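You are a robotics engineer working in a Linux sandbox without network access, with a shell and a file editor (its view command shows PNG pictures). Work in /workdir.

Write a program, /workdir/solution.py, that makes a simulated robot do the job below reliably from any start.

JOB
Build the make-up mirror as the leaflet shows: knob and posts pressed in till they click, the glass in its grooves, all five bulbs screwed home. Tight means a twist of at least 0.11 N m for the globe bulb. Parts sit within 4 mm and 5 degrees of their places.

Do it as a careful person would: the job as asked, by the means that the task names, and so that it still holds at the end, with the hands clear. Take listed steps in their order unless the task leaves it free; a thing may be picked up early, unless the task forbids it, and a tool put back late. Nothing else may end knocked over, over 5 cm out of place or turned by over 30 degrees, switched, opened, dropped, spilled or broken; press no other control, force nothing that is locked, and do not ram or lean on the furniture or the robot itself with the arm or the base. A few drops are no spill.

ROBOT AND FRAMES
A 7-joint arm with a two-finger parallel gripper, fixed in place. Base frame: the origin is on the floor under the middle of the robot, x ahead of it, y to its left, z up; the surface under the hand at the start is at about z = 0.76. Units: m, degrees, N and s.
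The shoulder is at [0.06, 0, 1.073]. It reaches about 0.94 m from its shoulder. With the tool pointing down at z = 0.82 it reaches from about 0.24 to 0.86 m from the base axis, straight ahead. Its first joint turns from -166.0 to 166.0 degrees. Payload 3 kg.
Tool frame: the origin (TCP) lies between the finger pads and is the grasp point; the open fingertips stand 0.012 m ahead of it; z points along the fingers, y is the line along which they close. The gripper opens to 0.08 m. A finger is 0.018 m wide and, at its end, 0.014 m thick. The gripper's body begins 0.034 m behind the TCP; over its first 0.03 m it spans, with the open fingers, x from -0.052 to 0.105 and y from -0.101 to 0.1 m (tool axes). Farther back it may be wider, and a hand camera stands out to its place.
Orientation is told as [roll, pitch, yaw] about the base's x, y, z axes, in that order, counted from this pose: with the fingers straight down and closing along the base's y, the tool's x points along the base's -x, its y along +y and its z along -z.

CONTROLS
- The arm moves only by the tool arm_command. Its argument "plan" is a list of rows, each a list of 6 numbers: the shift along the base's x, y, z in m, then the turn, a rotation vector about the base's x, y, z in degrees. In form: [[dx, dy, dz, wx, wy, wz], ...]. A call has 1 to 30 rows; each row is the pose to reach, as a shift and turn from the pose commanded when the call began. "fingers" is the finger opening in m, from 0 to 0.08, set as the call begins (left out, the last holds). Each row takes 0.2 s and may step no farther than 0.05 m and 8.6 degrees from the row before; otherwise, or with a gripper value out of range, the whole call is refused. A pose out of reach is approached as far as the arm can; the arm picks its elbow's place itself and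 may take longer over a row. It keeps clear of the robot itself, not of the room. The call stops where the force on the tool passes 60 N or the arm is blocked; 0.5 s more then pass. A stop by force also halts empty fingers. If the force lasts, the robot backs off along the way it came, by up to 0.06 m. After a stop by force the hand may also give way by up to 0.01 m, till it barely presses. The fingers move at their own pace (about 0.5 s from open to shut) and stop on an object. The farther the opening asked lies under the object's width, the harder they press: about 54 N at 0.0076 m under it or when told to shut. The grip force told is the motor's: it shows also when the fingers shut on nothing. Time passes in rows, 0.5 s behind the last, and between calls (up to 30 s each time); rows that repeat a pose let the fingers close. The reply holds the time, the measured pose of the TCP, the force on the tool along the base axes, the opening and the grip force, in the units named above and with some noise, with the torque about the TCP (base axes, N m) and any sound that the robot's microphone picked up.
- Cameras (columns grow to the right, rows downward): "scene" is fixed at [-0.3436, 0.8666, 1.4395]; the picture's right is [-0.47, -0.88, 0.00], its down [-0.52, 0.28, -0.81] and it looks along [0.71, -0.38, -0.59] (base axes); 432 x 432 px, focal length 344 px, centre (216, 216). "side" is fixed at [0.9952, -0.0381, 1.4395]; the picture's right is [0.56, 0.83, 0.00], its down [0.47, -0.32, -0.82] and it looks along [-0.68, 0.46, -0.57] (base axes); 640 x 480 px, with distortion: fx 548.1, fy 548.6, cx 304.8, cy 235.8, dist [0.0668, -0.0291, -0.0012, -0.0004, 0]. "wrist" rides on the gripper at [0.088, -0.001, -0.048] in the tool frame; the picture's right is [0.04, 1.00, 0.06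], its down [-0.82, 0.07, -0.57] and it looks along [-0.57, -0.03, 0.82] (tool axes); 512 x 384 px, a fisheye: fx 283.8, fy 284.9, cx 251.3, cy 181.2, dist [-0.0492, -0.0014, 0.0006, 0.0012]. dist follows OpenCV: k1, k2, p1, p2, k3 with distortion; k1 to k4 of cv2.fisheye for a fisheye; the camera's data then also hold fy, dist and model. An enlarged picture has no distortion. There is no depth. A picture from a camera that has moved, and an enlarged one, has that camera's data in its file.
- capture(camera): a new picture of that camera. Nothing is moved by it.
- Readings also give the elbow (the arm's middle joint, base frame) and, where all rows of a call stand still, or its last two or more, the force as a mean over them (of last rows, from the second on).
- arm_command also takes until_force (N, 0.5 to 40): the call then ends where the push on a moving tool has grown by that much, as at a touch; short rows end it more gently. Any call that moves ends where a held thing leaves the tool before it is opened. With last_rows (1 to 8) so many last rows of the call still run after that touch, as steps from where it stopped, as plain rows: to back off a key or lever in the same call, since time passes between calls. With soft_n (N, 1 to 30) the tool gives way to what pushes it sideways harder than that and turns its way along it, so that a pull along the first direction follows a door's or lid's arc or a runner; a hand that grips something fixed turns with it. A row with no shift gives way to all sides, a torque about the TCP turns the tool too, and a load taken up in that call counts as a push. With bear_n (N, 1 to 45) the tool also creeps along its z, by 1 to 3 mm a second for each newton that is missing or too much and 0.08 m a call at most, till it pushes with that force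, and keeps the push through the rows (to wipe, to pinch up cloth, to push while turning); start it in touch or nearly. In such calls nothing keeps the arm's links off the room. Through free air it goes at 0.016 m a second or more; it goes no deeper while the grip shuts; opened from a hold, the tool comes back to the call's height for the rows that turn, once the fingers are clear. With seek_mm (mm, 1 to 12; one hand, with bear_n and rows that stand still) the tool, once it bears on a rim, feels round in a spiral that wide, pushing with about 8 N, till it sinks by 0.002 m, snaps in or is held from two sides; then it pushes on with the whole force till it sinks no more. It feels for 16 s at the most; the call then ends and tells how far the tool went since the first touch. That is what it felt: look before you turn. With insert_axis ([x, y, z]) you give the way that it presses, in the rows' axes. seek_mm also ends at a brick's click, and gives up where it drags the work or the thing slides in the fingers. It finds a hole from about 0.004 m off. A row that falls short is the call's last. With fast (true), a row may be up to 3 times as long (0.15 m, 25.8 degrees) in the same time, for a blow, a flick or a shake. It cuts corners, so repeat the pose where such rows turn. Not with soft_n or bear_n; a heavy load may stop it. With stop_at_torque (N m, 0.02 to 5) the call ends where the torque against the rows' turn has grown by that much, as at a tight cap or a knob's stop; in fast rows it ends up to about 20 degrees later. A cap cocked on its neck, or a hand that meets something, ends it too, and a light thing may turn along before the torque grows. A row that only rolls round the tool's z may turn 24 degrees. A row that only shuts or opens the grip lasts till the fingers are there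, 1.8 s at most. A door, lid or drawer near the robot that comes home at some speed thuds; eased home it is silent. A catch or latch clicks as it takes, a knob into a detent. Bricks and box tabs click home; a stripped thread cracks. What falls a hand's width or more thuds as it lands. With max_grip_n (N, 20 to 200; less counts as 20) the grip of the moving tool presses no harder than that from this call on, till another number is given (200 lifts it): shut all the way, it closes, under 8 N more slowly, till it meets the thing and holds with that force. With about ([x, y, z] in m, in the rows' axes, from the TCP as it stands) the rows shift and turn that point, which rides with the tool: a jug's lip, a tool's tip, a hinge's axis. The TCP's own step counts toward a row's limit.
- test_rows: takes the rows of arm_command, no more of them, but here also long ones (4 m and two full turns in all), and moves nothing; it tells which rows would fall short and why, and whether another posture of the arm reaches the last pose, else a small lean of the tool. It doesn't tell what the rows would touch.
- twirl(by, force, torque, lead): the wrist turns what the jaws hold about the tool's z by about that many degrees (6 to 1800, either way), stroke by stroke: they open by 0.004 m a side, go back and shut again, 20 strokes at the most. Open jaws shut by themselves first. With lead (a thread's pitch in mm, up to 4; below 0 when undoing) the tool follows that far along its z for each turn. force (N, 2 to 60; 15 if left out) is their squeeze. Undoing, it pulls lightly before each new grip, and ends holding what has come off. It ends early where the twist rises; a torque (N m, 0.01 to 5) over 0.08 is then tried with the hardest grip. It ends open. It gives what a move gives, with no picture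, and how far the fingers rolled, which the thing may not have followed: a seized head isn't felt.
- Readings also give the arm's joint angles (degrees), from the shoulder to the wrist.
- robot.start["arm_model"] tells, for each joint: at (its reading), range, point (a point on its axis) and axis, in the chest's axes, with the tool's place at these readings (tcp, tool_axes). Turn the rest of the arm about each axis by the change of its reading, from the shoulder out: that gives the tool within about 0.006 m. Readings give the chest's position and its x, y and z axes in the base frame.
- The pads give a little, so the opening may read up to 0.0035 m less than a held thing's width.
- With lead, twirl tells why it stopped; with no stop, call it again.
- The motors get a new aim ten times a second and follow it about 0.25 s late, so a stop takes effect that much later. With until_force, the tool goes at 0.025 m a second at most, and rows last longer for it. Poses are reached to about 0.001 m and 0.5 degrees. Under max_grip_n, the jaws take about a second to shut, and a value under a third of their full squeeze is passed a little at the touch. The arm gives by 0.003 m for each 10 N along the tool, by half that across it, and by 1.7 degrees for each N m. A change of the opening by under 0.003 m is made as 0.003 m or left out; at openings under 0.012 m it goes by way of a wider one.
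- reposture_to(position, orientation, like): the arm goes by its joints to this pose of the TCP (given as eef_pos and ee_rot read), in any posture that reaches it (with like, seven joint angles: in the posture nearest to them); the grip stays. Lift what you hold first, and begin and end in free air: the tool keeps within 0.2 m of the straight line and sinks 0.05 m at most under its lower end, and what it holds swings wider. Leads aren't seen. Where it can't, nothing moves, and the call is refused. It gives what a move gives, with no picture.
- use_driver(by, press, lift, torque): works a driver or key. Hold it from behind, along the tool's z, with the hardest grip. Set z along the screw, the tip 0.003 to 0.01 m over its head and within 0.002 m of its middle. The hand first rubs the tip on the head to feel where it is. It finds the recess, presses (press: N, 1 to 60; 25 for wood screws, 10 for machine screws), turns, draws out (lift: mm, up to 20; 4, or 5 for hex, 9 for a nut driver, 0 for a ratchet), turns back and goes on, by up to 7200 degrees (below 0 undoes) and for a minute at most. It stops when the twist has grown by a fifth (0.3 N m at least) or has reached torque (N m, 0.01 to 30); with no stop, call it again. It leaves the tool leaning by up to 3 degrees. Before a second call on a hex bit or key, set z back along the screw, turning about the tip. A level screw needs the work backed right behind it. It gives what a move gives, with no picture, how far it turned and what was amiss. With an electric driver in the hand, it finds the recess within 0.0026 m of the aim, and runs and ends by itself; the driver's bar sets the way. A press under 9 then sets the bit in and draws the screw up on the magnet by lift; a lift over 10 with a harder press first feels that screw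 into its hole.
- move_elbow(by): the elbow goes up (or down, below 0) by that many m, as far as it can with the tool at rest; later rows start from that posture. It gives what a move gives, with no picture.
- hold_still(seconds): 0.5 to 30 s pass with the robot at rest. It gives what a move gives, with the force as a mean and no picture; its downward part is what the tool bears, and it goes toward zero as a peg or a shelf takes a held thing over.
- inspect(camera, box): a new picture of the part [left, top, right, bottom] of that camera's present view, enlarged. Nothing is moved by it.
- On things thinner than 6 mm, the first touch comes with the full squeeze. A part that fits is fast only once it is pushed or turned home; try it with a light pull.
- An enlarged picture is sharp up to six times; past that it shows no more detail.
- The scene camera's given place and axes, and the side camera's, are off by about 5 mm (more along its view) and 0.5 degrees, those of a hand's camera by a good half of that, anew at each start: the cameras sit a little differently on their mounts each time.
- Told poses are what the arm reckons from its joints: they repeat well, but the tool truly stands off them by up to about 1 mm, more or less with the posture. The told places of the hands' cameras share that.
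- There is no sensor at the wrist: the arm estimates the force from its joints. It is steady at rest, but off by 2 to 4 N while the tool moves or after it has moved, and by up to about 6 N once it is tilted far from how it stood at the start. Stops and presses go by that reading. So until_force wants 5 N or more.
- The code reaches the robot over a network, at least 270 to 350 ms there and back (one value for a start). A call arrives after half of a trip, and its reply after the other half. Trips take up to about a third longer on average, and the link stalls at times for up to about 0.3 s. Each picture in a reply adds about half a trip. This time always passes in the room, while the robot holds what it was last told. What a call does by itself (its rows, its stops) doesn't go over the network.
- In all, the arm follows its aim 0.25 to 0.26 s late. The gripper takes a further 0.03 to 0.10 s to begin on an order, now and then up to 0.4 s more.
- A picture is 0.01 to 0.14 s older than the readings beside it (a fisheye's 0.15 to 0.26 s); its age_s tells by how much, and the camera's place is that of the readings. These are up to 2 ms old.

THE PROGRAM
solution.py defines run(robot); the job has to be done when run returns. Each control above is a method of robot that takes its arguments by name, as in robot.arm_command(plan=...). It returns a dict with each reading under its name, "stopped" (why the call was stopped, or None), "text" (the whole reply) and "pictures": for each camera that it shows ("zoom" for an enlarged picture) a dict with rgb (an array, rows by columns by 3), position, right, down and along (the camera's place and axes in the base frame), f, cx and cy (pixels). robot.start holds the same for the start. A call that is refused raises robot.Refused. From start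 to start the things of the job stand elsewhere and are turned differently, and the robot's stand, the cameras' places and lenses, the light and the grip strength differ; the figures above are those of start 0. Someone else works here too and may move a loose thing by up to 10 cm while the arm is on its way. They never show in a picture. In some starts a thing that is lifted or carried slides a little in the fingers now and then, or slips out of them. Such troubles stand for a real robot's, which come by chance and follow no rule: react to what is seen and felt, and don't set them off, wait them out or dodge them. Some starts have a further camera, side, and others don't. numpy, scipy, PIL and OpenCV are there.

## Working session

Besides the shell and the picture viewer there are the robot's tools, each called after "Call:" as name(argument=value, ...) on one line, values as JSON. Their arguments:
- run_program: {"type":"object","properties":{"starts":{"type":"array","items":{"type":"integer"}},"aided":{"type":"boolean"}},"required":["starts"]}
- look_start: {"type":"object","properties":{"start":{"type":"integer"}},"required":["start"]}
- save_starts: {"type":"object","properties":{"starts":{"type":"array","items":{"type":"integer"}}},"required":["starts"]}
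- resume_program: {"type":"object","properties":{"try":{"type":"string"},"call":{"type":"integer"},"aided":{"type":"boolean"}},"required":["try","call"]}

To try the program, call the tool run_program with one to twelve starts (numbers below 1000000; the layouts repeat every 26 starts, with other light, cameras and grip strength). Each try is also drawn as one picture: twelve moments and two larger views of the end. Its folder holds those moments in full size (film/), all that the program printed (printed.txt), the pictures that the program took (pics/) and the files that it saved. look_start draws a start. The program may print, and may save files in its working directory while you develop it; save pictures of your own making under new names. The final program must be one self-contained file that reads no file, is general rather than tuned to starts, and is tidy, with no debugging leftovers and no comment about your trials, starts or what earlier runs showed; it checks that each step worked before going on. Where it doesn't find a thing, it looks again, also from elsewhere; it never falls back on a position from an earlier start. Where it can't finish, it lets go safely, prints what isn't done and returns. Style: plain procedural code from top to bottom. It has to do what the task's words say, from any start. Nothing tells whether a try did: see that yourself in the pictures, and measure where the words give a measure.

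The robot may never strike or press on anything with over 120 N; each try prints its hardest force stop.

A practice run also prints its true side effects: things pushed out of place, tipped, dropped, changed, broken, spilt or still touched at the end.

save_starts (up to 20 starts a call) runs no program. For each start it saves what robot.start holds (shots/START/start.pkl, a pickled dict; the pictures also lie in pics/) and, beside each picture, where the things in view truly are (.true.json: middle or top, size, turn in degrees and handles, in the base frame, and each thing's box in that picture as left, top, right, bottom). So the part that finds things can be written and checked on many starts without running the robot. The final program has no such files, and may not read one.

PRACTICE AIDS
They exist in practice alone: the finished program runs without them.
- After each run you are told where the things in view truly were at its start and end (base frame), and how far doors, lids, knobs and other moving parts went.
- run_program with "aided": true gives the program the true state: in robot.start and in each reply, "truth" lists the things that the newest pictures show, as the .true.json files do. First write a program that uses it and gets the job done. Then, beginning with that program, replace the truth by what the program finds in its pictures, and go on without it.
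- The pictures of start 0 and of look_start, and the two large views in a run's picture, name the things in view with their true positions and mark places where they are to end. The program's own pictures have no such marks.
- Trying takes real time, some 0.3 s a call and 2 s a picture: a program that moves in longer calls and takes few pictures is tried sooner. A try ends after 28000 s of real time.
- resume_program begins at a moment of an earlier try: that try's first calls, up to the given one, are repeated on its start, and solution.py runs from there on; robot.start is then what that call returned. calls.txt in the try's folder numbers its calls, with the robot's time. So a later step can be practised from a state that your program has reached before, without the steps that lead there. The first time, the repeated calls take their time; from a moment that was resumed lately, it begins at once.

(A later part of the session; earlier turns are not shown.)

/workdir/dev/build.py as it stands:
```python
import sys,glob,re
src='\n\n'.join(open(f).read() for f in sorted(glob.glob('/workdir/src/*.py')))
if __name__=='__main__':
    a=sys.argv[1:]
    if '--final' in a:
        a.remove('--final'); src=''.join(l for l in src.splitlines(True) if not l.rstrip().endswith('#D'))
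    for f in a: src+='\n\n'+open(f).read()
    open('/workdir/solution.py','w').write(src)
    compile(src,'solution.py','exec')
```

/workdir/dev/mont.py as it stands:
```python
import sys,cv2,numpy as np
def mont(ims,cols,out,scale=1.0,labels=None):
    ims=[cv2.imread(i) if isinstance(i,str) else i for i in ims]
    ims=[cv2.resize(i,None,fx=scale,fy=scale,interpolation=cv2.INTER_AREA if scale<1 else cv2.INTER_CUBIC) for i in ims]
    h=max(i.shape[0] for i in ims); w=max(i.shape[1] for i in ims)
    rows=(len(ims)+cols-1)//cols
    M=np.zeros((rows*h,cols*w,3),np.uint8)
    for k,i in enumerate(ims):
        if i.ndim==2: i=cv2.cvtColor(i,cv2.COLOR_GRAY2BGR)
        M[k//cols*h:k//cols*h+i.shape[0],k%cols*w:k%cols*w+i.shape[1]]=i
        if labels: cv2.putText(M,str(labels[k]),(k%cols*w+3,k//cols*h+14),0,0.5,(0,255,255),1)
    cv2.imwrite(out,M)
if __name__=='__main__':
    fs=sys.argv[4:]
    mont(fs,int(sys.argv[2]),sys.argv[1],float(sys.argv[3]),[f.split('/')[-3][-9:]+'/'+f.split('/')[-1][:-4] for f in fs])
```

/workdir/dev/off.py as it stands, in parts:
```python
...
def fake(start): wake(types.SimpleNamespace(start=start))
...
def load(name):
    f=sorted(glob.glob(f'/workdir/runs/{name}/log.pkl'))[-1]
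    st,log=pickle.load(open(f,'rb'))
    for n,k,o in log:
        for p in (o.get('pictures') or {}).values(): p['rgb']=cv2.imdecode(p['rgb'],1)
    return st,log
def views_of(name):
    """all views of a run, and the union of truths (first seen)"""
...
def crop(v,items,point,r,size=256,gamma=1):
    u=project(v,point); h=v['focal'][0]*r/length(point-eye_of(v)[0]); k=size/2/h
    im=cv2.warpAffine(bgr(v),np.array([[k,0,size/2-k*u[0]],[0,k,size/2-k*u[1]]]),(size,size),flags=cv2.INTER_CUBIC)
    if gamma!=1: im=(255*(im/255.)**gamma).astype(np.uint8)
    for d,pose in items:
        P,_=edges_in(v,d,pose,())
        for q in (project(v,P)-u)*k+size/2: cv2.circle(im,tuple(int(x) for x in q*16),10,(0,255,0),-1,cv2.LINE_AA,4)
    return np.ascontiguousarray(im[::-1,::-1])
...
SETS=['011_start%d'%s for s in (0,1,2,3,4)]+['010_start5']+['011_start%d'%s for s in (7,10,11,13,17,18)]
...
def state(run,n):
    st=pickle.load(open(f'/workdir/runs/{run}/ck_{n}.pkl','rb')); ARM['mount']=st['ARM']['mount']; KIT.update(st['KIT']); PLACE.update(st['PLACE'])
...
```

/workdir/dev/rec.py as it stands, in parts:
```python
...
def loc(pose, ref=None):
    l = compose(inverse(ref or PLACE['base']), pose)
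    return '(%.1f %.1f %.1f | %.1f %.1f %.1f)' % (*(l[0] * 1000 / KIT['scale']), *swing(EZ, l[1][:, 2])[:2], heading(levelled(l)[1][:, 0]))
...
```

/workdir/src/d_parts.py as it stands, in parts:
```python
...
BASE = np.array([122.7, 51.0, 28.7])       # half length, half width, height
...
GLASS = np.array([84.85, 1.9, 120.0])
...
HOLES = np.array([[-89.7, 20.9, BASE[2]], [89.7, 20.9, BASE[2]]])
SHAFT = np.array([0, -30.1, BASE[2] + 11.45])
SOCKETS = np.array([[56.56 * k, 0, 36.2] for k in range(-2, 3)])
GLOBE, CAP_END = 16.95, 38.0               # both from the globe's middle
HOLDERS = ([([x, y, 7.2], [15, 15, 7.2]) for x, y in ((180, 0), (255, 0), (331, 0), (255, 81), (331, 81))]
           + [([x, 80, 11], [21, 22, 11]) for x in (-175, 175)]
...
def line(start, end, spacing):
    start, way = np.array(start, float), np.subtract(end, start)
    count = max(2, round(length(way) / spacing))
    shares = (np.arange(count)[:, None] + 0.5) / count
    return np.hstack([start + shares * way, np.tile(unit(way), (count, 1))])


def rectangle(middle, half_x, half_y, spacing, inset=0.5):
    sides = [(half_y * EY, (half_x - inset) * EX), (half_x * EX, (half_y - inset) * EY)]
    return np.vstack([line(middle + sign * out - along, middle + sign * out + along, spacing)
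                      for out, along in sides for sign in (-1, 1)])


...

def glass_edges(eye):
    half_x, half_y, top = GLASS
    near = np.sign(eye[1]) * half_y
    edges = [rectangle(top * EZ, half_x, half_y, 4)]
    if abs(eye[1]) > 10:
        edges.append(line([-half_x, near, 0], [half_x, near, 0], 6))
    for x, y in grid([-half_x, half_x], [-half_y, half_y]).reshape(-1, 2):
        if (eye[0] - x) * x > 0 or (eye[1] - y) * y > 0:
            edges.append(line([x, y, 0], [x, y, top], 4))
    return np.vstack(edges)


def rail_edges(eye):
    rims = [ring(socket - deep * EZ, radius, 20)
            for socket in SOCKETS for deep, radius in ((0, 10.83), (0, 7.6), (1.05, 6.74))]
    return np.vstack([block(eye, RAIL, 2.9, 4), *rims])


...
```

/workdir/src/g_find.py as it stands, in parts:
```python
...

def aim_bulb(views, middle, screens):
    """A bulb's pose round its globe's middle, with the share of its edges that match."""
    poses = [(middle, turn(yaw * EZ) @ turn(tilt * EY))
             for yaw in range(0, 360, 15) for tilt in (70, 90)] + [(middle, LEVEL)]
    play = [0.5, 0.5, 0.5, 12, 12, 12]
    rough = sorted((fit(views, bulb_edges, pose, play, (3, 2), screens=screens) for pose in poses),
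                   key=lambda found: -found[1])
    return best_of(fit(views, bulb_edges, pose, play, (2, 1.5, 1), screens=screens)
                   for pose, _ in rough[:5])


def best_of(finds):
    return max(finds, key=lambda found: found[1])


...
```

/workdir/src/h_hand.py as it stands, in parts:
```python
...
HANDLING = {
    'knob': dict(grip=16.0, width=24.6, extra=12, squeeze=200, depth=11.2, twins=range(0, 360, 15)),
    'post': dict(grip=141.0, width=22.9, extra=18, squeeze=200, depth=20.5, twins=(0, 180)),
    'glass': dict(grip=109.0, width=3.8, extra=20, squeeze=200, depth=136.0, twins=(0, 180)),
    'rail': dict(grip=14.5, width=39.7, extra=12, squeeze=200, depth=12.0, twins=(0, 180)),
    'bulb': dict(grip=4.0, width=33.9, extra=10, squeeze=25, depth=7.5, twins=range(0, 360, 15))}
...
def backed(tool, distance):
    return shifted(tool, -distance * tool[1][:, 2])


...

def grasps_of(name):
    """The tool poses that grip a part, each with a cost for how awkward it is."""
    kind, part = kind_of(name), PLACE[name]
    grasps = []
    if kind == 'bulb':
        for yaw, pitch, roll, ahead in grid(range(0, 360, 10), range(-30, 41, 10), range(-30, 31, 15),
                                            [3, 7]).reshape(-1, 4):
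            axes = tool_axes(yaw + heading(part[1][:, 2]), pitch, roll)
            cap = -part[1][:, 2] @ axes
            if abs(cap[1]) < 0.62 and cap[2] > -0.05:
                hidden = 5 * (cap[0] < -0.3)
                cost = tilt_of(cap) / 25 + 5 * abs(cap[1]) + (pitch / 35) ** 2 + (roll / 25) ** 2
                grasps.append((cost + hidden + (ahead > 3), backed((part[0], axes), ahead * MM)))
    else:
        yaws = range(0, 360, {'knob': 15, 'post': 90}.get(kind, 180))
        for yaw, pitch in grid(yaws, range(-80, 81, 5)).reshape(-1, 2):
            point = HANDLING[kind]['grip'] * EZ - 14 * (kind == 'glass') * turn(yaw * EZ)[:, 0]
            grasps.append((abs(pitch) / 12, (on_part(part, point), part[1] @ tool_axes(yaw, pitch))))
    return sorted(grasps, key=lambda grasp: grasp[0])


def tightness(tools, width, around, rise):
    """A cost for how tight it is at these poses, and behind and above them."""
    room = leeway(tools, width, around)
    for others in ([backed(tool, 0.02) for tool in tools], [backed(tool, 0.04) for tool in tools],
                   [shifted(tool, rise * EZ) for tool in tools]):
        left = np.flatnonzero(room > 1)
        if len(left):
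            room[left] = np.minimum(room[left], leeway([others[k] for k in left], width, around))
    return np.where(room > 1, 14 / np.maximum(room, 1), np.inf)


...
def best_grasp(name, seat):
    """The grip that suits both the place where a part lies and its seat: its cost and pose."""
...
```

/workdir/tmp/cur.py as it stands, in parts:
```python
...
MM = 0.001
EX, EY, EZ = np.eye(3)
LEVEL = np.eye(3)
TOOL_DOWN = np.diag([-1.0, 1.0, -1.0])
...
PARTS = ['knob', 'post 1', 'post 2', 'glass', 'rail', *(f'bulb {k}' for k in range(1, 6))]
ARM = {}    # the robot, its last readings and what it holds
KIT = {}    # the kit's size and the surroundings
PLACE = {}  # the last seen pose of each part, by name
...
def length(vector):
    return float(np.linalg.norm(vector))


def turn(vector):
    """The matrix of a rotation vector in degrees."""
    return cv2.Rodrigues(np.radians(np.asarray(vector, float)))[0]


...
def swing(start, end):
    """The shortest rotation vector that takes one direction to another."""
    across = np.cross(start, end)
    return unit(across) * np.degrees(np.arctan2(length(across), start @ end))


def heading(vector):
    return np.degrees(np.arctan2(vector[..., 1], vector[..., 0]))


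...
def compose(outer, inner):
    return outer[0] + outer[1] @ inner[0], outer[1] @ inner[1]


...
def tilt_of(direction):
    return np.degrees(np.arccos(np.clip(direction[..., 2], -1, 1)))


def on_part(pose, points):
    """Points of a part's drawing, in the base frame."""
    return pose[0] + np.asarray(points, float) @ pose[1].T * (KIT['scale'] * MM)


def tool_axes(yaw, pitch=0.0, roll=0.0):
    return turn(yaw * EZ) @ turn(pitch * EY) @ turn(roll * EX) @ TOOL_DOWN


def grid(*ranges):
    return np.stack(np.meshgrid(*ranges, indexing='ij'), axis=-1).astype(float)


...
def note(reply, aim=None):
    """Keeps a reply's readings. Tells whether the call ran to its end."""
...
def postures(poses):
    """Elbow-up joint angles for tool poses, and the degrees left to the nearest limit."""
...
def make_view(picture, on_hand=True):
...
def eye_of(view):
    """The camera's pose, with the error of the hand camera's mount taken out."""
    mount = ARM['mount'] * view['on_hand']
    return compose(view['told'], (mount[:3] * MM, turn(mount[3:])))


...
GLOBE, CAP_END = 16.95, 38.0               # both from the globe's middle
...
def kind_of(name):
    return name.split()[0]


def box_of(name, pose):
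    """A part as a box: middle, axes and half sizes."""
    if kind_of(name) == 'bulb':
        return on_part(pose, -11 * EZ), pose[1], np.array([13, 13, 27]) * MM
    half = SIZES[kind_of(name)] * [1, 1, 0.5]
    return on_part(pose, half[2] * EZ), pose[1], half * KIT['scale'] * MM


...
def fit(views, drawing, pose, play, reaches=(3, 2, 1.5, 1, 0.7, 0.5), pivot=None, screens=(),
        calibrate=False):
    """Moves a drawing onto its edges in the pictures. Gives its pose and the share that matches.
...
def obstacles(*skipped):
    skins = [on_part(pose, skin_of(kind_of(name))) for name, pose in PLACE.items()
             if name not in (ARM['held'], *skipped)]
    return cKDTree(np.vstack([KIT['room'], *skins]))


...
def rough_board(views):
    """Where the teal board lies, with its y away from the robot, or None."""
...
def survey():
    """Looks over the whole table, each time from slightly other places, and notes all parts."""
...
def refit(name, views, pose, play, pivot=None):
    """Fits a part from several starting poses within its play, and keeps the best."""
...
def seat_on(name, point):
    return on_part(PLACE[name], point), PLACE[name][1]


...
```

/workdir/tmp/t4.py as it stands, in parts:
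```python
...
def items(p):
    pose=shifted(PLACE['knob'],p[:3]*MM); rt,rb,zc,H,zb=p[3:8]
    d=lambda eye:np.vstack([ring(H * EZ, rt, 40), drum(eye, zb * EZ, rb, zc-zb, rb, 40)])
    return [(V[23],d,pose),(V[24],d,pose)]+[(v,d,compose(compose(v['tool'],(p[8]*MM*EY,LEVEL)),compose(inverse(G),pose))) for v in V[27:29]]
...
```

View /workdir/tmp/a.png

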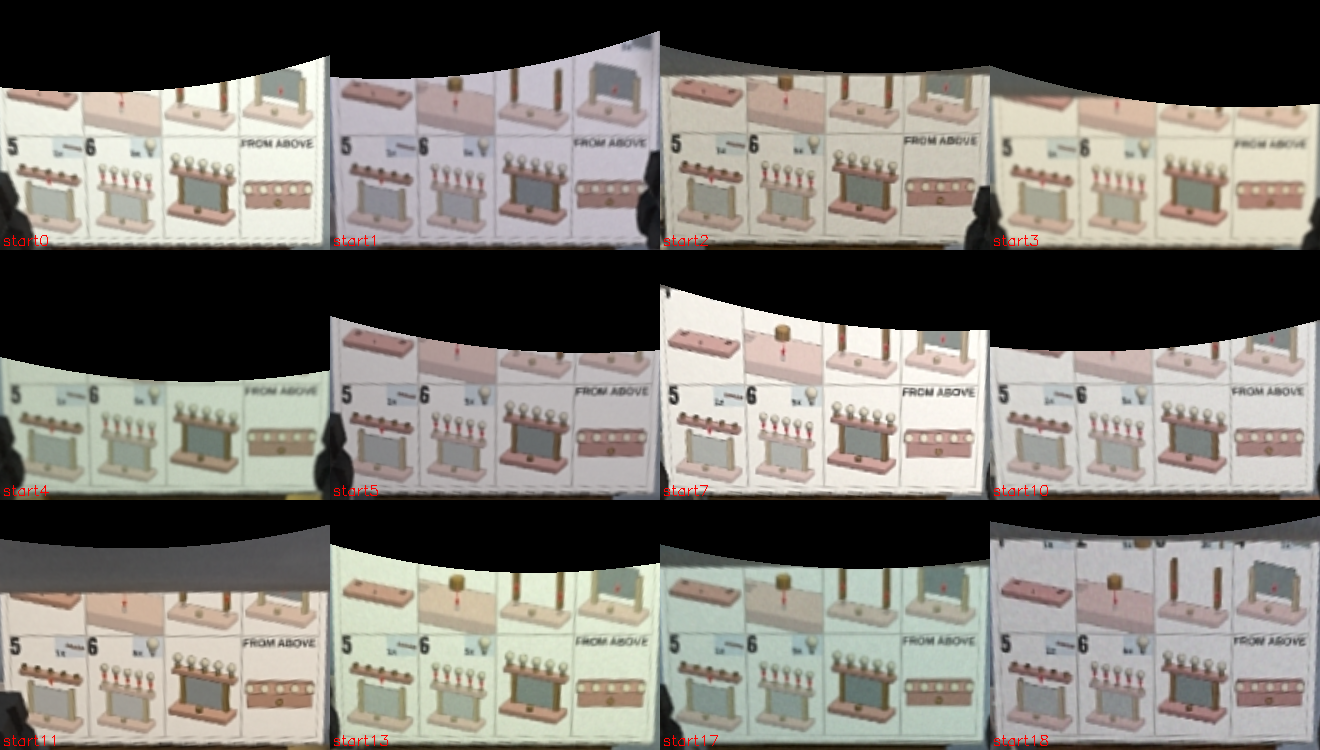

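```bash
cd /workdir && grep -l twirl runs/*/calls.txt; python - <<'E'
import pickle,glob
for f in sorted(glob.glob('/workdir/runs/00*/log.pkl')):
    st,log=pickle.load(open(f,'rb'))
    for i,(n,k,o) in enumerate(log):
        if n=='twirl':
            print(f,i,k); print([x for x in log[i-1:i] if 1][0][2].get('joint angles')); print(o['text'][:900])
E
```

```text
runs/009_start0/calls.txt
```

```bash
cd /workdir && grep -n -B2 -A2 twirl runs/009_start0/calls.txt | cut -c1-250; grep -n -A25 -i "twist" runs/009_start0/printed.txt | cut -c1-260 | head -60
```

```text
43-43 83.8 s arm_command
44-44 84.2 s inspect
45:45 127.1 s twirl
46-46 127.5 s inspect
47:47 166.6 s twirl
48-48 167.0 s inspect
34:tw 166.6 [0.4099, 0.2415, 0.8256] [1.0, -0.3, 71.2] F [1.7, -0.8, -1.0] T [-0.02, 0.24, 0.07] w 0.0508 0.0 the twist at the wrist rose to the torque asked for {'fingers rolled': 338.0, 'strokes': 4}
```

```bash
cd /workdir && cat tmp/t3.py; python - <<'E'
p='src/d_parts.py'; s=open(p).read()
old=s[s.index("def glass_edges"):s.index("def rail_edges")]
new='''def glass_edges(eye):
    half_x, half_y, top = GLASS
    near_x, near_y = np.sign(eye[:2]) * GLASS[:2]
    if abs(eye[1]) < 10:  # edge on: both sides of its bevels, and its two ends
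        edges = [line([x, -1.2, z], [x, 1.2, z], 0.2) for x, z in ((near_x, 0.5), (-near_x * 0.99, top))]
        for y, less in ((-1.83, 0.3), (-1.5, 0), (1.5, 0), (1.83, 0.3)):
            corner = [near_x * (1 - less / half_x), y, top - less]
            edges += [line([-near_x, y, corner[2]], corner, 6), line([corner[0], y, 0], corner, 6)]
        return np.vstack(edges)
    edges = [rectangle(top * EZ, half_x, half_y, 4), line([-half_x, near_y, 0], [half_x, near_y, 0], 6)]
    for x, y in grid([-half_x, half_x], [-half_y, half_y]).reshape(-1, 2):
        if (eye[0] - x) * x > 0 or y == near_y:
            edges.append(line([x, y, 0], [x, y, top], 4))
    return np.vstack(edges)


'''
s=s.replace(old,new).replace("    if abs(eye[1]) < 10:  # edge on","    if abs(eye[1]) < 10 and length(eye) < 400:  # edge on")
open(p,'w').write(s)
E
cat >> dev/off.py <<'E'
def views2(name,start=None):
    st,log=load(name); fake(st if 'arm_model' in st and 'wrist' in st.get('pictures',{}) else pickle.load(open('/workdir/shots/%d/start.pkl'%(int(name.split('start')[1])%26),'rb'))); V=[]
    for i,(n,k,o) in enumerate(log):
        if 'eef_pos' in o: note(o)
        for c,p in (o.get('pictures') or {}).items():
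            v=make_view(p,k.get('camera')=='wrist'); v.update(call=i+1,tool=ARM['pose'],width=ARM['width'],truth=o.get('truth')); V.append(v)
    return V
E
cat > tmp/t5.py <<'E'
exec(open('/workdir/dev/off.py').read())
V=views2('014_start0'); state('014_start0',168)
grip=pickle.load(open('/workdir/runs/014_start0/ck_168.pkl','rb'))['ARM']['grip']
vs=[v for v in V if v['call'] in (22,23,24)]
ARM['held']='glass'; tool=vs[0]['tool']
pose=compose(tool,grip)
for d in ([0,0,0,0],[2,0,0,0],[0,0,-4,0],[0,0,0,3],[-1,0,-3,-2],[0,0,-7,0]):
    p0=compose(tool,compose((np.array(d[:3])*MM,turn(d[3]*EY)),grip))
    f,m=refit('glass',vs,p0,[2,.4,2,.5,2,.5],tool); print(d,loc(f,pose),'%.2f'%m)
E
python tmp/t5.py
```

```text
exec(open('/workdir/dev/off.py').read())
for n in sys.argv[1:]:
    V,T=views_of(n); t=time.time()
    note(ARM['robot'].start)
    PLACE['board']=rough_board([make_view(p,c=='wrist') for c,p in ARM['robot'].start['pictures'].items()])
    it=iter(V); rows=[0]
    def follow(P,**k):
        a,sl=postures(P); ARM['aim']=ARM['pose']=P[-1]; ARM['joints']=a[-1]; rows[0]+=len(P); ARM['width']=k.get('fingers',ARM['width'])
        if sl.min()<8: print('slack',sl.min())
        return True
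    wide_view=lambda:next(it)
    def close_view(*a): print('view',loc((ARM['pose'][0],ARM['pose'][1]@TOOL_DOWN)),rows); return next(it)
    survey(); print(time.time()-t,len(KIT['room']))
    for k in PLACE: print(k,loc(PLACE[k]),end='; ')
    print([(t['tilt']) for t in tr(T,'bulb')])
    for name,seat in (('knob',SHAFT-10.7*EZ),('post 1',HOLES[0]-19*EZ),('post 2',HOLES[0]-19*EZ)):
        t=time.time(); grasp_for(name,seat_on('base',seat)); print(time.time()-t)
[0, 0, 0, 0] (-0.4 -0.1 -0.3 | -0.0 -0.2 -0.1) 0.89
[2, 0, 0, 0] (-0.4 -0.1 -0.3 | -0.0 -0.2 -0.1) 0.87
[0, 0, -4, 0] (-0.5 -0.1 -0.7 | -0.0 -0.2 -0.1) 0.88
[0, 0, 0, 3] (-0.5 -0.2 -1.0 | -0.0 0.1 -0.1) 0.89
[-1, 0, -3, -2] (-0.2 -0.1 1.7 | -0.0 0.1 -0.1) 0.87
[0, 0, -7, 0] (-0.2 -0.1 1.3 | -0.0 -0.3 -0.2) 0.87
```

```bash
cd /workdir && cat > tmp/t3.py <<'E'
# replays survey offline and stores the states in tmp/st_<n>.pkl
exec(open('/workdir/dev/off.py').read())
for n in sys.argv[1:]:
    V,T=views_of(n); t=time.time()
    note(ARM['robot'].start)
    PLACE['board']=rough_board([make_view(p,c=='wrist') for c,p in ARM['robot'].start['pictures'].items()])
    it=iter(V)
    def follow(P,**k):
        a,sl=postures(P); ARM['aim']=ARM['pose']=P[-1]; ARM['joints']=a[-1]; ARM['width']=k.get('fingers',ARM['width'])
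        return True
    wide_view=lambda:next(it)
    def close_view(*a): return next(it)
    survey(); print(n,time.time()-t,len(KIT['room']))
    pickle.dump(({k:v for k,v in ARM.items() if k!='robot'},KIT,PLACE),open('/workdir/tmp/st_%s.pkl'%n.split('start')[1],'wb'))
E
(OMP_NUM_THREADS=1 python tmp/t3.py 011_start{0,1,2,3,4} 010_start5 > tmp/o0 2>&1 &) ; OMP_NUM_THREADS=1 python tmp/t3.py 011_start{7,10,11,13,17,18} > tmp/o1 2>&1; sleep 5; grep -h start tmp/o0 tmp/o1 | cut -c1-220
```

```text
g0.69 /0.32 r0.60 /0.48 p0.71 p0.64 /0.22 b0.81 b0.77 b0.74 b0.72 b0.64 /0.34 k0.77 /0.52 011_start0 83.63235354423523 2926
g0.72 /0.29 r0.58 /0.48 p0.67 p0.65 /0.19 b0.81 b0.76 b0.70 b0.68 b0.61 /0.33 k0.72 /0.20 011_start1 82.926833152771 3437
g0.74 /0.45 r0.63 /0.51 p0.72 p0.68 /0.31 b0.82 b0.80 b0.79 b0.73 b0.69 /0.38 k0.78 /0.39 011_start2 86.1702094078064 2777
g0.56 /0.27 r0.49 /0.39 p0.58 p0.58 /0.20 b0.70 b0.69 b0.68 b0.63 b0.62 /0.34 k0.67 /0.49 011_start3 87.40061807632446 2537
g0.58 /0.22 r0.47 /0.38 p0.55 p0.52 /0.25 b0.66 b0.65 b0.64 b0.54 b0.53 /0.33 k0.58 /0.21 011_start4 85.82503008842468 2543
g0.76 /0.29 r0.59 /0.47 p0.70 p0.66 /0.19 b0.81 b0.74 b0.70 b0.65 b0.65 /0.35 k0.76 /0.23 010_start5 89.46706652641296 3411
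g0.77 /0.27 r0.66 /0.54 p0.78 p0.68 /0.30 b0.83 b0.83 b0.81 b0.77 b0.76 /0.34 k0.79 /0.48 011_start7 84.10320711135864 3593
g0.73 /0.27 r0.60 /0.49 p0.73 p0.66 /0.20 b0.79 b0.76 b0.76 b0.75 b0.73 /0.34 k0.69 /0.23 011_start10 81.80002999305725 3057
g0.75 /0.25 r0.63 /0.52 p0.74 p0.71 /0.27 b0.82 b0.81 b0.72 b0.70 b0.61 /0.35 k0.70 /0.28 011_start11 85.78418016433716 2852
g0.70 /0.40 r0.59 /0.49 p0.72 p0.63 /0.25 b0.82 b0.77 b0.70 b0.69 b0.66 /0.46 k0.73 /0.36 011_start13 87.75613379478455 2578
g0.71 /0.29 r0.57 /0.46 p0.70 p0.66 /0.23 b0.76 b0.76 b0.65 b0.63 b0.61 /0.32 k0.76 /0.23 011_start17 85.25039315223694 3114
g0.74 /0.32 r0.63 /0.53 p0.72 p0.70 /0.33 b0.80 b0.79 b0.77 b0.68 b0.67 /0.37 k0.79 /0.30 011_start18 90.33995532989502 2564
```

```bash
cd /workdir && python - <<'E'
p='src/d_parts.py'; s=open(p).read()
s=s.replace("HOLDERS = (","""SEATS = {'knob': [[*SHAFT[:2], BASE[2]]], 'post': HOLES - 20.7 * EZ, 'glass': [HOLES.mean(0)],
         'rail': [[0, 20.9, 151.9]], 'bulb': SOCKETS + [0, 20.9, 151.9 + 30.5]}  # on the base
HOLDERS = (""")
open(p,'w').write(s)
p='src/h_hand.py'; s=open(p).read()
s=s.replace("depth=11.2, twins","depth=11.45, twins").replace("depth=20.5","depth=20.7").replace("depth=136.0","depth=134.3").replace("depth=12.0","depth=11.1")
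open(p,'w').write(s)
E
cat >> dev/off.py <<'E'
def st(n):
    a,k,p=pickle.load(open('/workdir/tmp/st_%s.pkl'%n,'rb'))
    for t,u in ((ARM,a),(KIT,k),(PLACE,p)): t.clear(); t.update(u)
    ARM['robot']=None
STS=(0,1,2,3,4,5,7,10,11,13,17,18)
tl=lambda g: 'none' if g is None else loc((g[0],g[1]@TOOL_DOWN)).split('|')[1]
E
cat > tmp/t7.py <<'E'
exec(open('/workdir/dev/off.py').read())
for n in sys.argv[1:]:
    st(n); print('== start',n)
    S=lambda k,i=0: seat_on('base',SEATS[k][i])
    posts=sorted(['post 1','post 2'],key=lambda p:(PLACE[p][0]-PLACE['base'][0])@PLACE['base'][1][:,0])
    for name,seat in (('knob',S('knob')),(posts[0],S('post',0)),(posts[1],S('post',1)),('glass',S('glass')),('rail',S('rail'))):
        c,g=best_grasp(name,seat); print(name,'%.1f'%c,tl(g),end='; ')
        PLACE[name]=seat
    print()
    for b in PARTS[5:]:
        t=time.time(); o=[]
        for i in (0,2,4):
            c,g=best_grasp(b,S('bulb',i))
            o.append('%.1f'%c+('' if g is None else '/%.0f'%tilt_of(-PLACE[b][1][:,2]@g[1])))
        print('  ',loc(PLACE[b]),*o,tl(g),'%.0fs'%(time.time()-t),flush=True)
E
(OMP_NUM_THREADS=1 timeout 560 python tmp/t7.py 0 1 2 3 4 5 > tmp/o0 2>&1 &) ; OMP_NUM_THREADS=1 timeout 560 python tmp/t7.py 7 10 11 13 17 18 > tmp/o1 2>&1; sleep 15; cat tmp/o0 tmp/o1
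```

```text
== start 0
knob 5.2  0.0 0.0 104.9); post 2 1.2  -0.0 0.0 95.3); post 1 1.2  0.0 0.0 90.4); glass 1.8  0.0 0.0 -82.5); rail 2.9  0.0 0.0 -0.1); 
   (44.1 -183.5 17.7 | -44.5 -50.2 144.8) 4.7/37 4.7/37 4.7/37  -19.9 -22.4 138.4) 2s
   (331.1 -48.3 40.5 | -2.1 1.1 50.1) 1.6/2 1.6/2 1.7/2  0.0 -0.0 62.8) 1s
   (240.1 84.3 16.8 | -24.0 64.5 21.1) 8.0/48 7.7/57 7.6/57  -16.6 6.9 11.7) 2s
   (287.3 13.2 17.2 | 64.4 -29.1 -110.8) 13.0/53 13.1/53 13.0/60  6.5 -13.5 -64.3) 4s
   (404.4 -83.7 11.3 | 65.0 43.9 -52.9) 10.4/59 7.8/68 7.3/68  8.3 5.6 -55.9) 1s
== start 1
knob 5.2  -0.0 0.0 -1.0); post 2 1.7  5.0 -0.0 90.0); post 1 1.2  -0.0 0.0 -89.7); glass 1.8  -0.0 0.0 145.4); rail 3.0  -0.0 0.0 -0.0); 
   (179.7 -47.9 40.8 | -2.0 -2.1 53.5) 2.2/3 2.1/3 2.1/3  0.0 -0.0 135.3) 1s
   (249.9 70.7 16.8 | 18.2 67.2 -7.3) 12.5/56 12.4/56 12.4/56  -6.7 16.7 -33.8) 2s
   (310.8 -216.5 11.2 | -6.1 0.2 48.1) 3.2/6 3.2/6 3.1/6  0.0 -0.0 88.0) 1s
   (416.8 -78.1 10.7 | 68.4 7.1 -79.4) 7.5/59 7.5/59 7.3/59  10.0 -0.7 -94.1) 1s
   (273.5 175.9 10.3 | 4.9 -69.4 -176.2) inf inf inf none 1s
== start 2
knob 4.6  -0.0 0.0 103.8); post 2 1.2  -0.0 0.0 90.1); post 1 1.1  -0.0 0.0 90.0); glass 1.6  -0.0 0.0 46.9); rail inf none; 
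   (-10.6 -146.3 17.1 | 17.9 68.0 -20.3) 4.8/40 4.8/40 4.8/50  5.1 19.3 -14.8) 1s
   (255.2 -48.0 40.8 | -3.0 3.2 33.8) 2.0/4 1.9/4 1.9/4  0.0 0.0 -86.6) 1s
   (338.0 -16.6 21.1 | 80.4 37.4 -59.0) 12.9/65 12.9/65 10.3/90  -8.4 15.9 -96.4) 2s
   (282.9 -90.6 17.3 | -19.5 -67.1 162.5) 8.7/65 7.7/68 6.3/80  2.8 9.6 163.8) 2s
   (183.5 119.5 11.5 | 4.5 68.8 -4.5) 6.2/39 6.2/39 6.3/49  1.3 20.0 -3.7) 1s
== start 3
knob 5.4  -0.0 -0.0 -165.0); post 1 1.2  -0.0 -0.0 90.3); post 2 1.2  -0.0 -0.0 90.0); glass 1.5  -0.0 -0.0 114.1); rail inf none; 
   (-56.6 -140.8 17.5 | -55.7 44.6 46.4) 5.2/51 5.1/51 5.0/51  -15.6 12.5 51.3) 1s
   (101.9 132.6 11.1 | 68.7 20.1 -85.9) inf inf inf none 1s
   (255.7 -48.0 41.2 | 2.0 7.2 43.0) 1.8/3 1.7/3 1.8/3  2.7 9.6 164.6) 1s
   (388.2 -35.5 17.0 | -12.4 -62.4 161.5) 4.6/34 4.7/34 4.7/34  -5.9 -29.4 168.7) 1s
   (389.2 43.6 17.3 | 6.1 -4.6 44.2) 2.2/2 2.2/2 2.2/2  7.9 -6.1 -127.4) 1s
== start 4
knob inf none; post 2 1.2  0.0 -0.0 91.4); post 1 1.1  0.0 -0.0 91.4); glass 3.7  0.0 -0.0 90.4); rail 2.7  0.0 -0.0 -0.1); 
   (21.2 -185.2 17.5 | 20.8 -67.5 -159.7) 4.8/41 4.8/41 4.8/51  5.9 -19.1 -162.8) 1s
   (341.9 -6.7 18.0 | -10.8 67.0 12.4) 10.3/59 10.5/61 10.2/61  11.6 9.5 39.2) 4s
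   (31.8 -99.6 17.7 | -55.5 52.1 42.8) 7.7/76 7.8/64 6.9/86  7.3 -6.8 46.8) 2s
   (297.5 -51.0 18.4 | -84.9 -5.3 93.1) inf inf inf none 2s
   (216.8 71.5 18.1 | 0.1 -69.4 -178.1) 9.6/63 8.4/79 6.7/79  -0.0 10.0 -179.9) 2s
== start 5
knob inf none; post 2 1.8  5.0 0.0 90.3); post 1 1.2  0.0 -0.0 90.3); glass 1.7  0.0 -0.0 -47.8); rail 2.9  0.0 -0.0 -0.0); 
   (-14.0 -118.4 17.1 | 3.1 -69.4 -174.9) 5.6/49 5.7/49 5.6/49  0.9 -20.0 -177.5) 1s
   (297.2 -82.2 17.9 | -31.6 -61.1 154.3) 7.2/48 7.2/48 7.2/48  0.3 -24.8 145.3) 1s
   (198.0 115.5 11.4 | -14.3 -67.7 164.2) 13.2/89 13.6/89 8.5/89  4.1 19.6 168.1) 2s
   (117.8 129.4 11.3 | 21.6 67.1 -16.4) inf inf inf none 1s
   (494.6 -65.1 11.8 | -33.4 56.5 26.2) 7.2/27 7.3/27 7.3/27  -14.1 37.5 20.6) 1s
== start 7
knob 4.6  -0.0 0.0 105.1); post 2 1.2  -0.0 0.0 90.3); post 1 1.2  -0.0 0.0 90.5); glass 1.9  -0.0 0.0 142.0); rail inf none; 
   (179.5 -48.0 40.6 | -1.0 2.1 49.0) 1.9/2 1.9/2 1.9/2  0.0 -0.0 175.9) 1s
   (317.2 -195.0 16.9 | 4.9 -69.8 -175.9) 4.7/40 4.8/40 4.8/50  1.4 -20.0 -176.0) 2s
   (255.2 -48.0 40.6 | -2.9 -0.4 52.9) 1.8/3 1.7/3 1.7/3  0.0 -0.0 127.0) 1s
   (340.5 -8.7 17.1 | 88.9 35.3 -68.3) 15.5/87 15.5/71 10.8/87  9.9 -1.4 -98.3) 2s
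   (254.9 67.9 16.7 | 11.6 84.6 -7.1) 12.3/91 13.3/73 9.7/86  -14.9 2.0 -7.8) 3s
== start 10
knob inf none; post 2 1.2  0.0 0.0 89.8); post 1 1.2  0.0 0.0 89.9); glass 1.8  -0.0 0.0 106.1); rail inf none; 
   (255.3 -48.0 40.1 | -5.8 -2.5 51.8) 1.9/6 1.9/6 1.9/6  0.0 -0.0 113.6) 1s
   (374.1 66.9 16.8 | 67.2 -26.8 -104.7) 7.8/54 7.8/54 7.7/54  14.9 -13.3 -131.8) 2s
   (333.0 -214.1 10.0 | 66.3 -53.9 -126.0) 7.9/65 7.7/65 7.1/75  7.8 -6.3 -129.1) 1s
   (260.8 93.6 16.6 | -54.6 41.9 64.1) 6.6/59 6.6/59 6.3/69  0.0 -0.0 62.5) 1s
   (-58.3 -186.1 16.2 | -2.1 68.3 -3.6) 5.2/48 5.2/48 5.1/58  -0.3 10.0 1.8) 1s
== start 11
knob inf none; post 2 1.2  -0.0 0.0 90.2); post 1 1.2  -0.0 0.0 -89.3); glass 1.6  -0.0 0.0 68.7); rail inf none; 
   (255.1 -48.1 40.7 | -3.1 1.0 40.8) 1.6/3 1.6/3 1.6/3  0.0 0.0 71.4) 1s
   (-2.9 -133.2 17.4 | -70.4 -1.7 86.3) 5.0/50 4.9/50 4.9/50  -20.0 -0.5 91.4) 1s
   (284.4 -0.5 17.5 | 71.3 -6.7 -88.3) 8.9/70 7.7/72 6.6/82  -10.0 0.9 -95.4) 1s
   (407.6 -216.6 11.1 | -0.1 0.6 46.3) 2.8/1 2.8/1 2.9/1  0.0 0.0 11.0) 1s
   (-69.2 130.8 10.8 | -27.0 -66.2 156.3) inf inf inf none 1s
== start 13
knob 5.4  -0.0 -0.0 -165.4); post 2 1.3  -0.0 -0.0 179.5); post 1 1.2  -0.0 -0.0 -179.7); glass 1.7  -0.0 -0.0 92.5); rail inf none; 
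   (23.7 -125.1 17.3 | 42.1 -55.0 -142.7) 4.8/39 4.9/39 4.9/49  12.2 -15.9 -142.5) 1s
   (255.1 -48.1 41.1 | -1.7 5.3 43.2) 1.8/6 1.7/6 1.7/6  0.0 0.0 -162.7) 1s
   (339.6 -105.7 17.5 | -71.7 -22.2 112.1) 5.5/55 5.6/55 5.1/55  -19.1 -5.9 107.2) 1s
   (379.7 5.1 17.6 | -1.1 -3.4 37.4) 2.1/4 2.0/4 2.0/4  0.0 0.0 -17.6) 1s
   (248.5 127.9 11.9 | -84.2 17.0 84.8) 10.7/60 9.4/66 7.7/66  -19.6 4.0 78.6) 1s
== start 17
knob 5.1  -0.0 0.0 104.6); post 2 1.7  5.0 0.2 91.9); post 1 1.2  0.0 0.0 89.7); glass 1.8  -0.0 0.0 147.1); rail inf none; 
   (322.5 -73.4 37.9 | 0.3 -0.2 46.7) 1.9/0 1.7/0 1.7/0  0.0 0.0 -147.6) 1s
   (255.3 -48.0 41.0 | 2.3 2.6 40.5) 2.0/7 1.7/3 1.7/3  0.0 0.0 137.8) 1s
   (336.1 130.7 11.2 | 33.4 -61.6 -151.1) 6.2/50 6.3/50 6.1/70  0.0 0.0 -151.5) 1s
   (162.2 125.9 11.5 | -61.8 18.7 77.2) 15.2/58 15.3/58 15.1/58  -3.4 14.6 103.2) 2s
   (404.3 -42.2 11.0 | -0.5 -70.8 173.9) 7.6/61 7.3/61 6.5/61  -0.1 -10.0 179.6) 1s
== start 18
knob inf none; post 2 1.2  -0.0 0.0 90.7); post 1 1.1  -0.0 0.0 90.7); glass 1.9  -0.0 0.0 102.3); rail 2.9  -0.0 -0.0 0.1); 
   (-32.9 -179.9 16.6 | 53.8 -42.0 -132.8) 4.7/38 4.7/38 4.7/38  23.6 -18.5 -128.0) 1s
   (42.3 -170.3 16.8 | -70.5 -10.3 97.5) 4.9/41 4.9/41 4.9/51  -19.8 -2.9 98.3) 1s
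   (257.6 84.9 17.6 | 56.9 37.1 -58.9) 6.4/39 6.4/39 6.4/48  14.6 13.7 -46.9) 1s
   (424.1 -128.7 10.8 | 13.3 73.1 -8.0) 6.6/44 6.5/54 6.2/74  0.0 -0.0 -10.3) 1s
   (362.2 66.1 17.2 | -44.2 -54.8 138.0) 9.6/38 9.6/46 9.6/38  -15.1 -29.6 177.1) 4s
```

```bash
cd /workdir && python - <<'E'
p='src/g_find.py'; s=open(p).read()
old=s[s.index("def aim_bulb"):s.index("def best_of")]
new='''def aim_bulb(views, middle, screens):
    """A bulb's pose round its globe's middle, with the share of its edges that match."""
    poses = [(middle, turn(yaw * EZ) @ turn(tilt * EY)) for yaw in range(0, 360, 15) for tilt in (70, 90)]
    if middle[2] - PLACE['board'][0][2] > 28 * MM:
        poses.append((middle, LEVEL))
    play = [0.5, 0.5, 0.5, 12, 12, 12]
    rough = sorted((fit(views, bulb_edges, pose, play, (3, 2), screens=screens) for pose in poses),
                   key=lambda found: -found[1])
    return best_of(fit(views, bulb_edges, pose, play, (2, 1.5, 1), screens=screens)
                   for pose, _ in rough[:5])


'''
s=s.replace(old,new); open(p,'w').write(s)

p='src/h_hand.py'; s=open(p).read()
old=s[s.index("def grasps_of"):s.index("def tightness")]
new='''def grasps_of(name):
    """The tool poses that grip a part, each with a cost for how awkward it is."""
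    kind, part = kind_of(name), PLACE[name]
    grasps = []
    if kind == 'bulb':
        for yaw, pitch, roll, ahead in grid(range(0, 360, 10), range(-30, 51, 10), range(-20, 21, 10),
                                            [3, 7]).reshape(-1, 4):
            axes = tool_axes(yaw + heading(part[1][:, 2]), pitch, roll)
            cap = -part[1][:, 2] @ axes
            if abs(cap[1]) < 0.62 and cap[2] > -0.75:
                hidden = 5 * (cap[0] < -0.3)
                cost = tilt_of(cap) / 25 + 5 * abs(cap[1]) + (pitch / 35) ** 2 + (roll / 25) ** 2
                grasps.append((cost + hidden + (ahead > 3), backed((part[0], axes), ahead * MM)))
    else:
        yaws = range(0, 360, {'knob': 15, 'post': 90}.get(kind, 180))
        shifts = {'glass': [-14], 'rail': [0, -28, 28, -52, 52]}.get(kind, [0])
        for yaw, pitch, shift in grid(yaws, range(-80, 81, 5), shifts).reshape(-1, 3):
            point = HANDLING[kind]['grip'] * EZ + shift * turn(yaw * EZ)[:, 0]
            grasps.append((abs(pitch) / 12 + abs(shift) / 30,
                           (on_part(part, point), part[1] @ tool_axes(yaw, pitch))))
    return sorted(grasps, key=lambda grasp: grasp[0])


'''
s=s.replace(old,new); open(p,'w').write(s)
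E
cat > src/j_room.py <<'E'
# ------------------------------------------------------------------ making room

def free_spot(name):
    """A pose in which a part can rest on the front of the board, well away from all else."""
    kind, board = kind_of(name), PLACE['board']
    spots = on_part(board, grid(range(-300, 301, 15), range(-125, -50, 10), [0]).reshape(-1, 3))
    span = np.linspace(-1, 1, 9)[:, None] * box_of(name, board)[2][0] * board[1][:, 0]
    parts = np.array([pose[0] for other, pose in PLACE.items() if other not in (name, 'board')])
    bare, apart = (cKDTree(points[:, :2]).query((spots[:, None] + span)[..., :2])[0].min(1)
                   for points in (obstacles(name).data, parts))
    spot = spots[np.argmax(np.minimum(bare, 0.4 * apart))]
    if kind != 'bulb':
        return spot, board[1]
    axes = PLACE[name][1]
    lying = turn(heading(axes[:, 2]) * EZ) @ turn(69.5 * EY)[:, 2]
    return spot + GLOBE * KIT['scale'] * MM * EZ, turn(swing(axes[:, 2], lying)) @ axes
E
cat > tmp/t7.py <<'E'
exec(open('/workdir/dev/off.py').read())
S=lambda k,i=0: seat_on('base',SEATS[k][i])
def near(x,y): return min(PARTS[5:],key=lambda b:length((PLACE[b][0]-on_part(PLACE['base'],[x,y,0]))[:2]))
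for n,x,y in ((1,273,176),(3,102,133),(4,297,-51),(5,118,129),(11,-69,131)):
    st(n); b=near(x,y); t=time.time(); f=free_spot(b)
    c,g=best_grasp(b,f); print(n,loc(f),'%.1f'%c,tl(g),'%.0fs'%(time.time()-t))
for n in (4,5,10,11,18):
    st(n); print(n,'knob',loc(PLACE['knob']),'glass',loc(PLACE['glass'])); f=free_spot('glass'); c,g=best_grasp('glass',f); PLACE['glass']=f
    print('  ',loc(f),'%.1f'%c,'then knob %.1f'%best_grasp('knob',S('knob'))[0])
for n in (2,3,7,10,11,13,17):
    st(n); c,g=best_grasp('rail',S('rail')); print(n,'%.1f'%c,g and loc((g[0],g[1]@TOOL_DOWN)))
E
python tmp/t7.py
```

```text
1 (-105.0 -143.2 17.0 | 4.9 -69.3 -176.2) inf none 1s
3 (60.1 -102.9 16.9 | 66.7 19.5 -85.9) inf none 1s
4 (-135.0 -173.3 16.9 | -69.4 -4.3 93.1) inf none 1s
5 (-134.8 -143.2 16.9 | 21.3 66.1 -16.4) inf none 1s
11 (-150.1 -172.8 16.9 | -26.2 -64.4 156.3) inf none 1s
4 knob (-212.2 -52.8 -0.9 | 0.0 -0.0 -1.4) glass (-286.6 -91.6 -1.5 | 0.0 -0.0 90.4)
   (-285.0 -173.3 0.0 | 0.0 -0.0 0.0) 1.7 then knob 5.0
5 knob (-254.8 -164.8 -0.1 | 0.0 -0.0 0.2) glass (-263.8 -106.0 -0.5 | 0.0 -0.0 132.2)
   (-44.8 -173.3 0.0 | 0.0 -0.0 -0.0) 1.8 then knob 5.0
10 knob (-287.6 -157.7 -1.0 | -0.0 0.0 0.3) glass (-271.2 -98.6 -0.4 | -0.0 0.0 106.1)
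   (-90.5 -102.3 0.0 | -0.0 0.0 -0.0) 1.9 then knob 6.1
11 knob (-284.2 -36.9 -0.1 | -0.0 0.0 -0.1) glass (-278.9 -99.5 -0.7 | -0.0 0.0 68.7)
   (-255.1 -172.7 0.0 | -0.0 0.0 -0.0) 1.7 then knob 4.9
18 knob (-282.2 -123.6 -0.5 | -0.0 0.0 -0.2) glass (-249.0 -99.5 -0.3 | -0.0 0.0 102.3)
   (-90.1 -102.8 0.0 | -0.0 0.0 0.0) 1.8 then knob 4.6
2 4.5 (204.0 -142.7 14.3 | -0.0 0.0 180.0)
3 4.5 (308.4 -143.3 14.9 | -0.0 -0.0 -0.1)
7 inf None
10 5.0 (307.7 -142.6 13.7 | 0.0 0.0 0.0)
11 4.5 (308.0 -142.9 14.7 | -0.0 0.0 -0.0)
13 4.6 (204.1 -142.7 14.7 | -0.0 -0.0 -0.1)
17 4.6 (204.0 -142.6 14.3 | -0.0 0.0 -0.0)
```

```bash
cd /workdir && cat > tmp/t8.py <<'E'
exec(open('/workdir/dev/off.py').read())
ims=[];pics=[]
for n,x,y in ((1,273,176),(3,102,133),(5,118,129),(11,-69,131)):
    V,T=views_of([s for s in SETS if s.endswith('start%d'%n)][0])
    st(n); B=PLACE['base']; P=(obstacles().data-B[0])@B[1]/MM; sh=(ARM['shoulder']-B[0])@B[1]/MM
    print(n,'shoulder',sh,'r',length((on_part(B,[x,y,0])-ARM['shoulder'])[:2]),[(t['name'][:14],((np.array(t['centre'])-B[0])@B[1]/MM).round().tolist()) for t in T if 'centre' in t and length((np.array(t['centre'])-on_part(B,[x,y,0]))[:2])<.2 and 'bulb' not in t['name']])
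    im=np.full((380,380,3),255,np.uint8); k=.75
    for p in P[np.abs(P[:,0]-x)<120]: cv2.circle(im,(int((p[1]+150)*k),int(360-p[2]*k)),1,(0,0,0) if abs(p[0]-x)<50 else (0,140,255),-1)
    for g in range(0,500,100): cv2.line(im,(0,int(360-g*k)),(380,int(360-g*k)),(200,200,200)); cv2.line(im,(int((g+50)*k),0),(int((g+50)*k),380),(200,200,200))
    ims.append(im); c=on_part(B,[x,y,12])
    v=min(V[0:12:3],key=lambda v:length(eye_of(v)[0]-c)); pics.append(crop(v,[],c+.06*EZ,.22,380))
cv2.imwrite('/workdir/tmp/a.png',np.vstack([np.hstack(ims),np.hstack(pics)]))
E
python tmp/t8.py
```

```text
1 shoulder [ 185.35 -679.75  306.87] r 0.8609802115432668 [('grooved post', [176.0, 32.0, 79.0]), ('face wash tube', [458.0, 110.0, 10.0]), ('lipstick stand', [251.0, 320.0, 10.0])]
3 shoulder [ 284.41 -557.92  310.88] r 0.7138741416223104 [('mirror base', [-1.0, 0.0, 22.0]), ('grooved post', [174.0, 32.0, 79.0])]
5 shoulder [ 279.07 -628.52  305.93] r 0.7752073886887961 [('mirror base', [-1.0, 0.0, 20.0]), ('grooved post', [176.0, 32.0, 78.0])]
11 shoulder [ 177.04 -568.06  315.96] r 0.7443837453598658 [('mirror base', [-1.0, 0.0, 21.0]), ('grooved post', [-180.0, 33.0, 80.0]), ('teal work boar', [-1.0, -49.0, 9.0]), ('make-up mirror', [-72.0, 277.0, 288.0]), ('upper vanity c', [-72.0, 282.0, 100.0]), ('vanity chest', [-67.0, 310.0, 180.0]), ('lower vanity c', [-72.0, 282.0, 29.0]), ('hand cream tub', [9.0, 270.0, 26.0]), ('hand cream tub', [-46.0, 278.0, 31.0])]
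```

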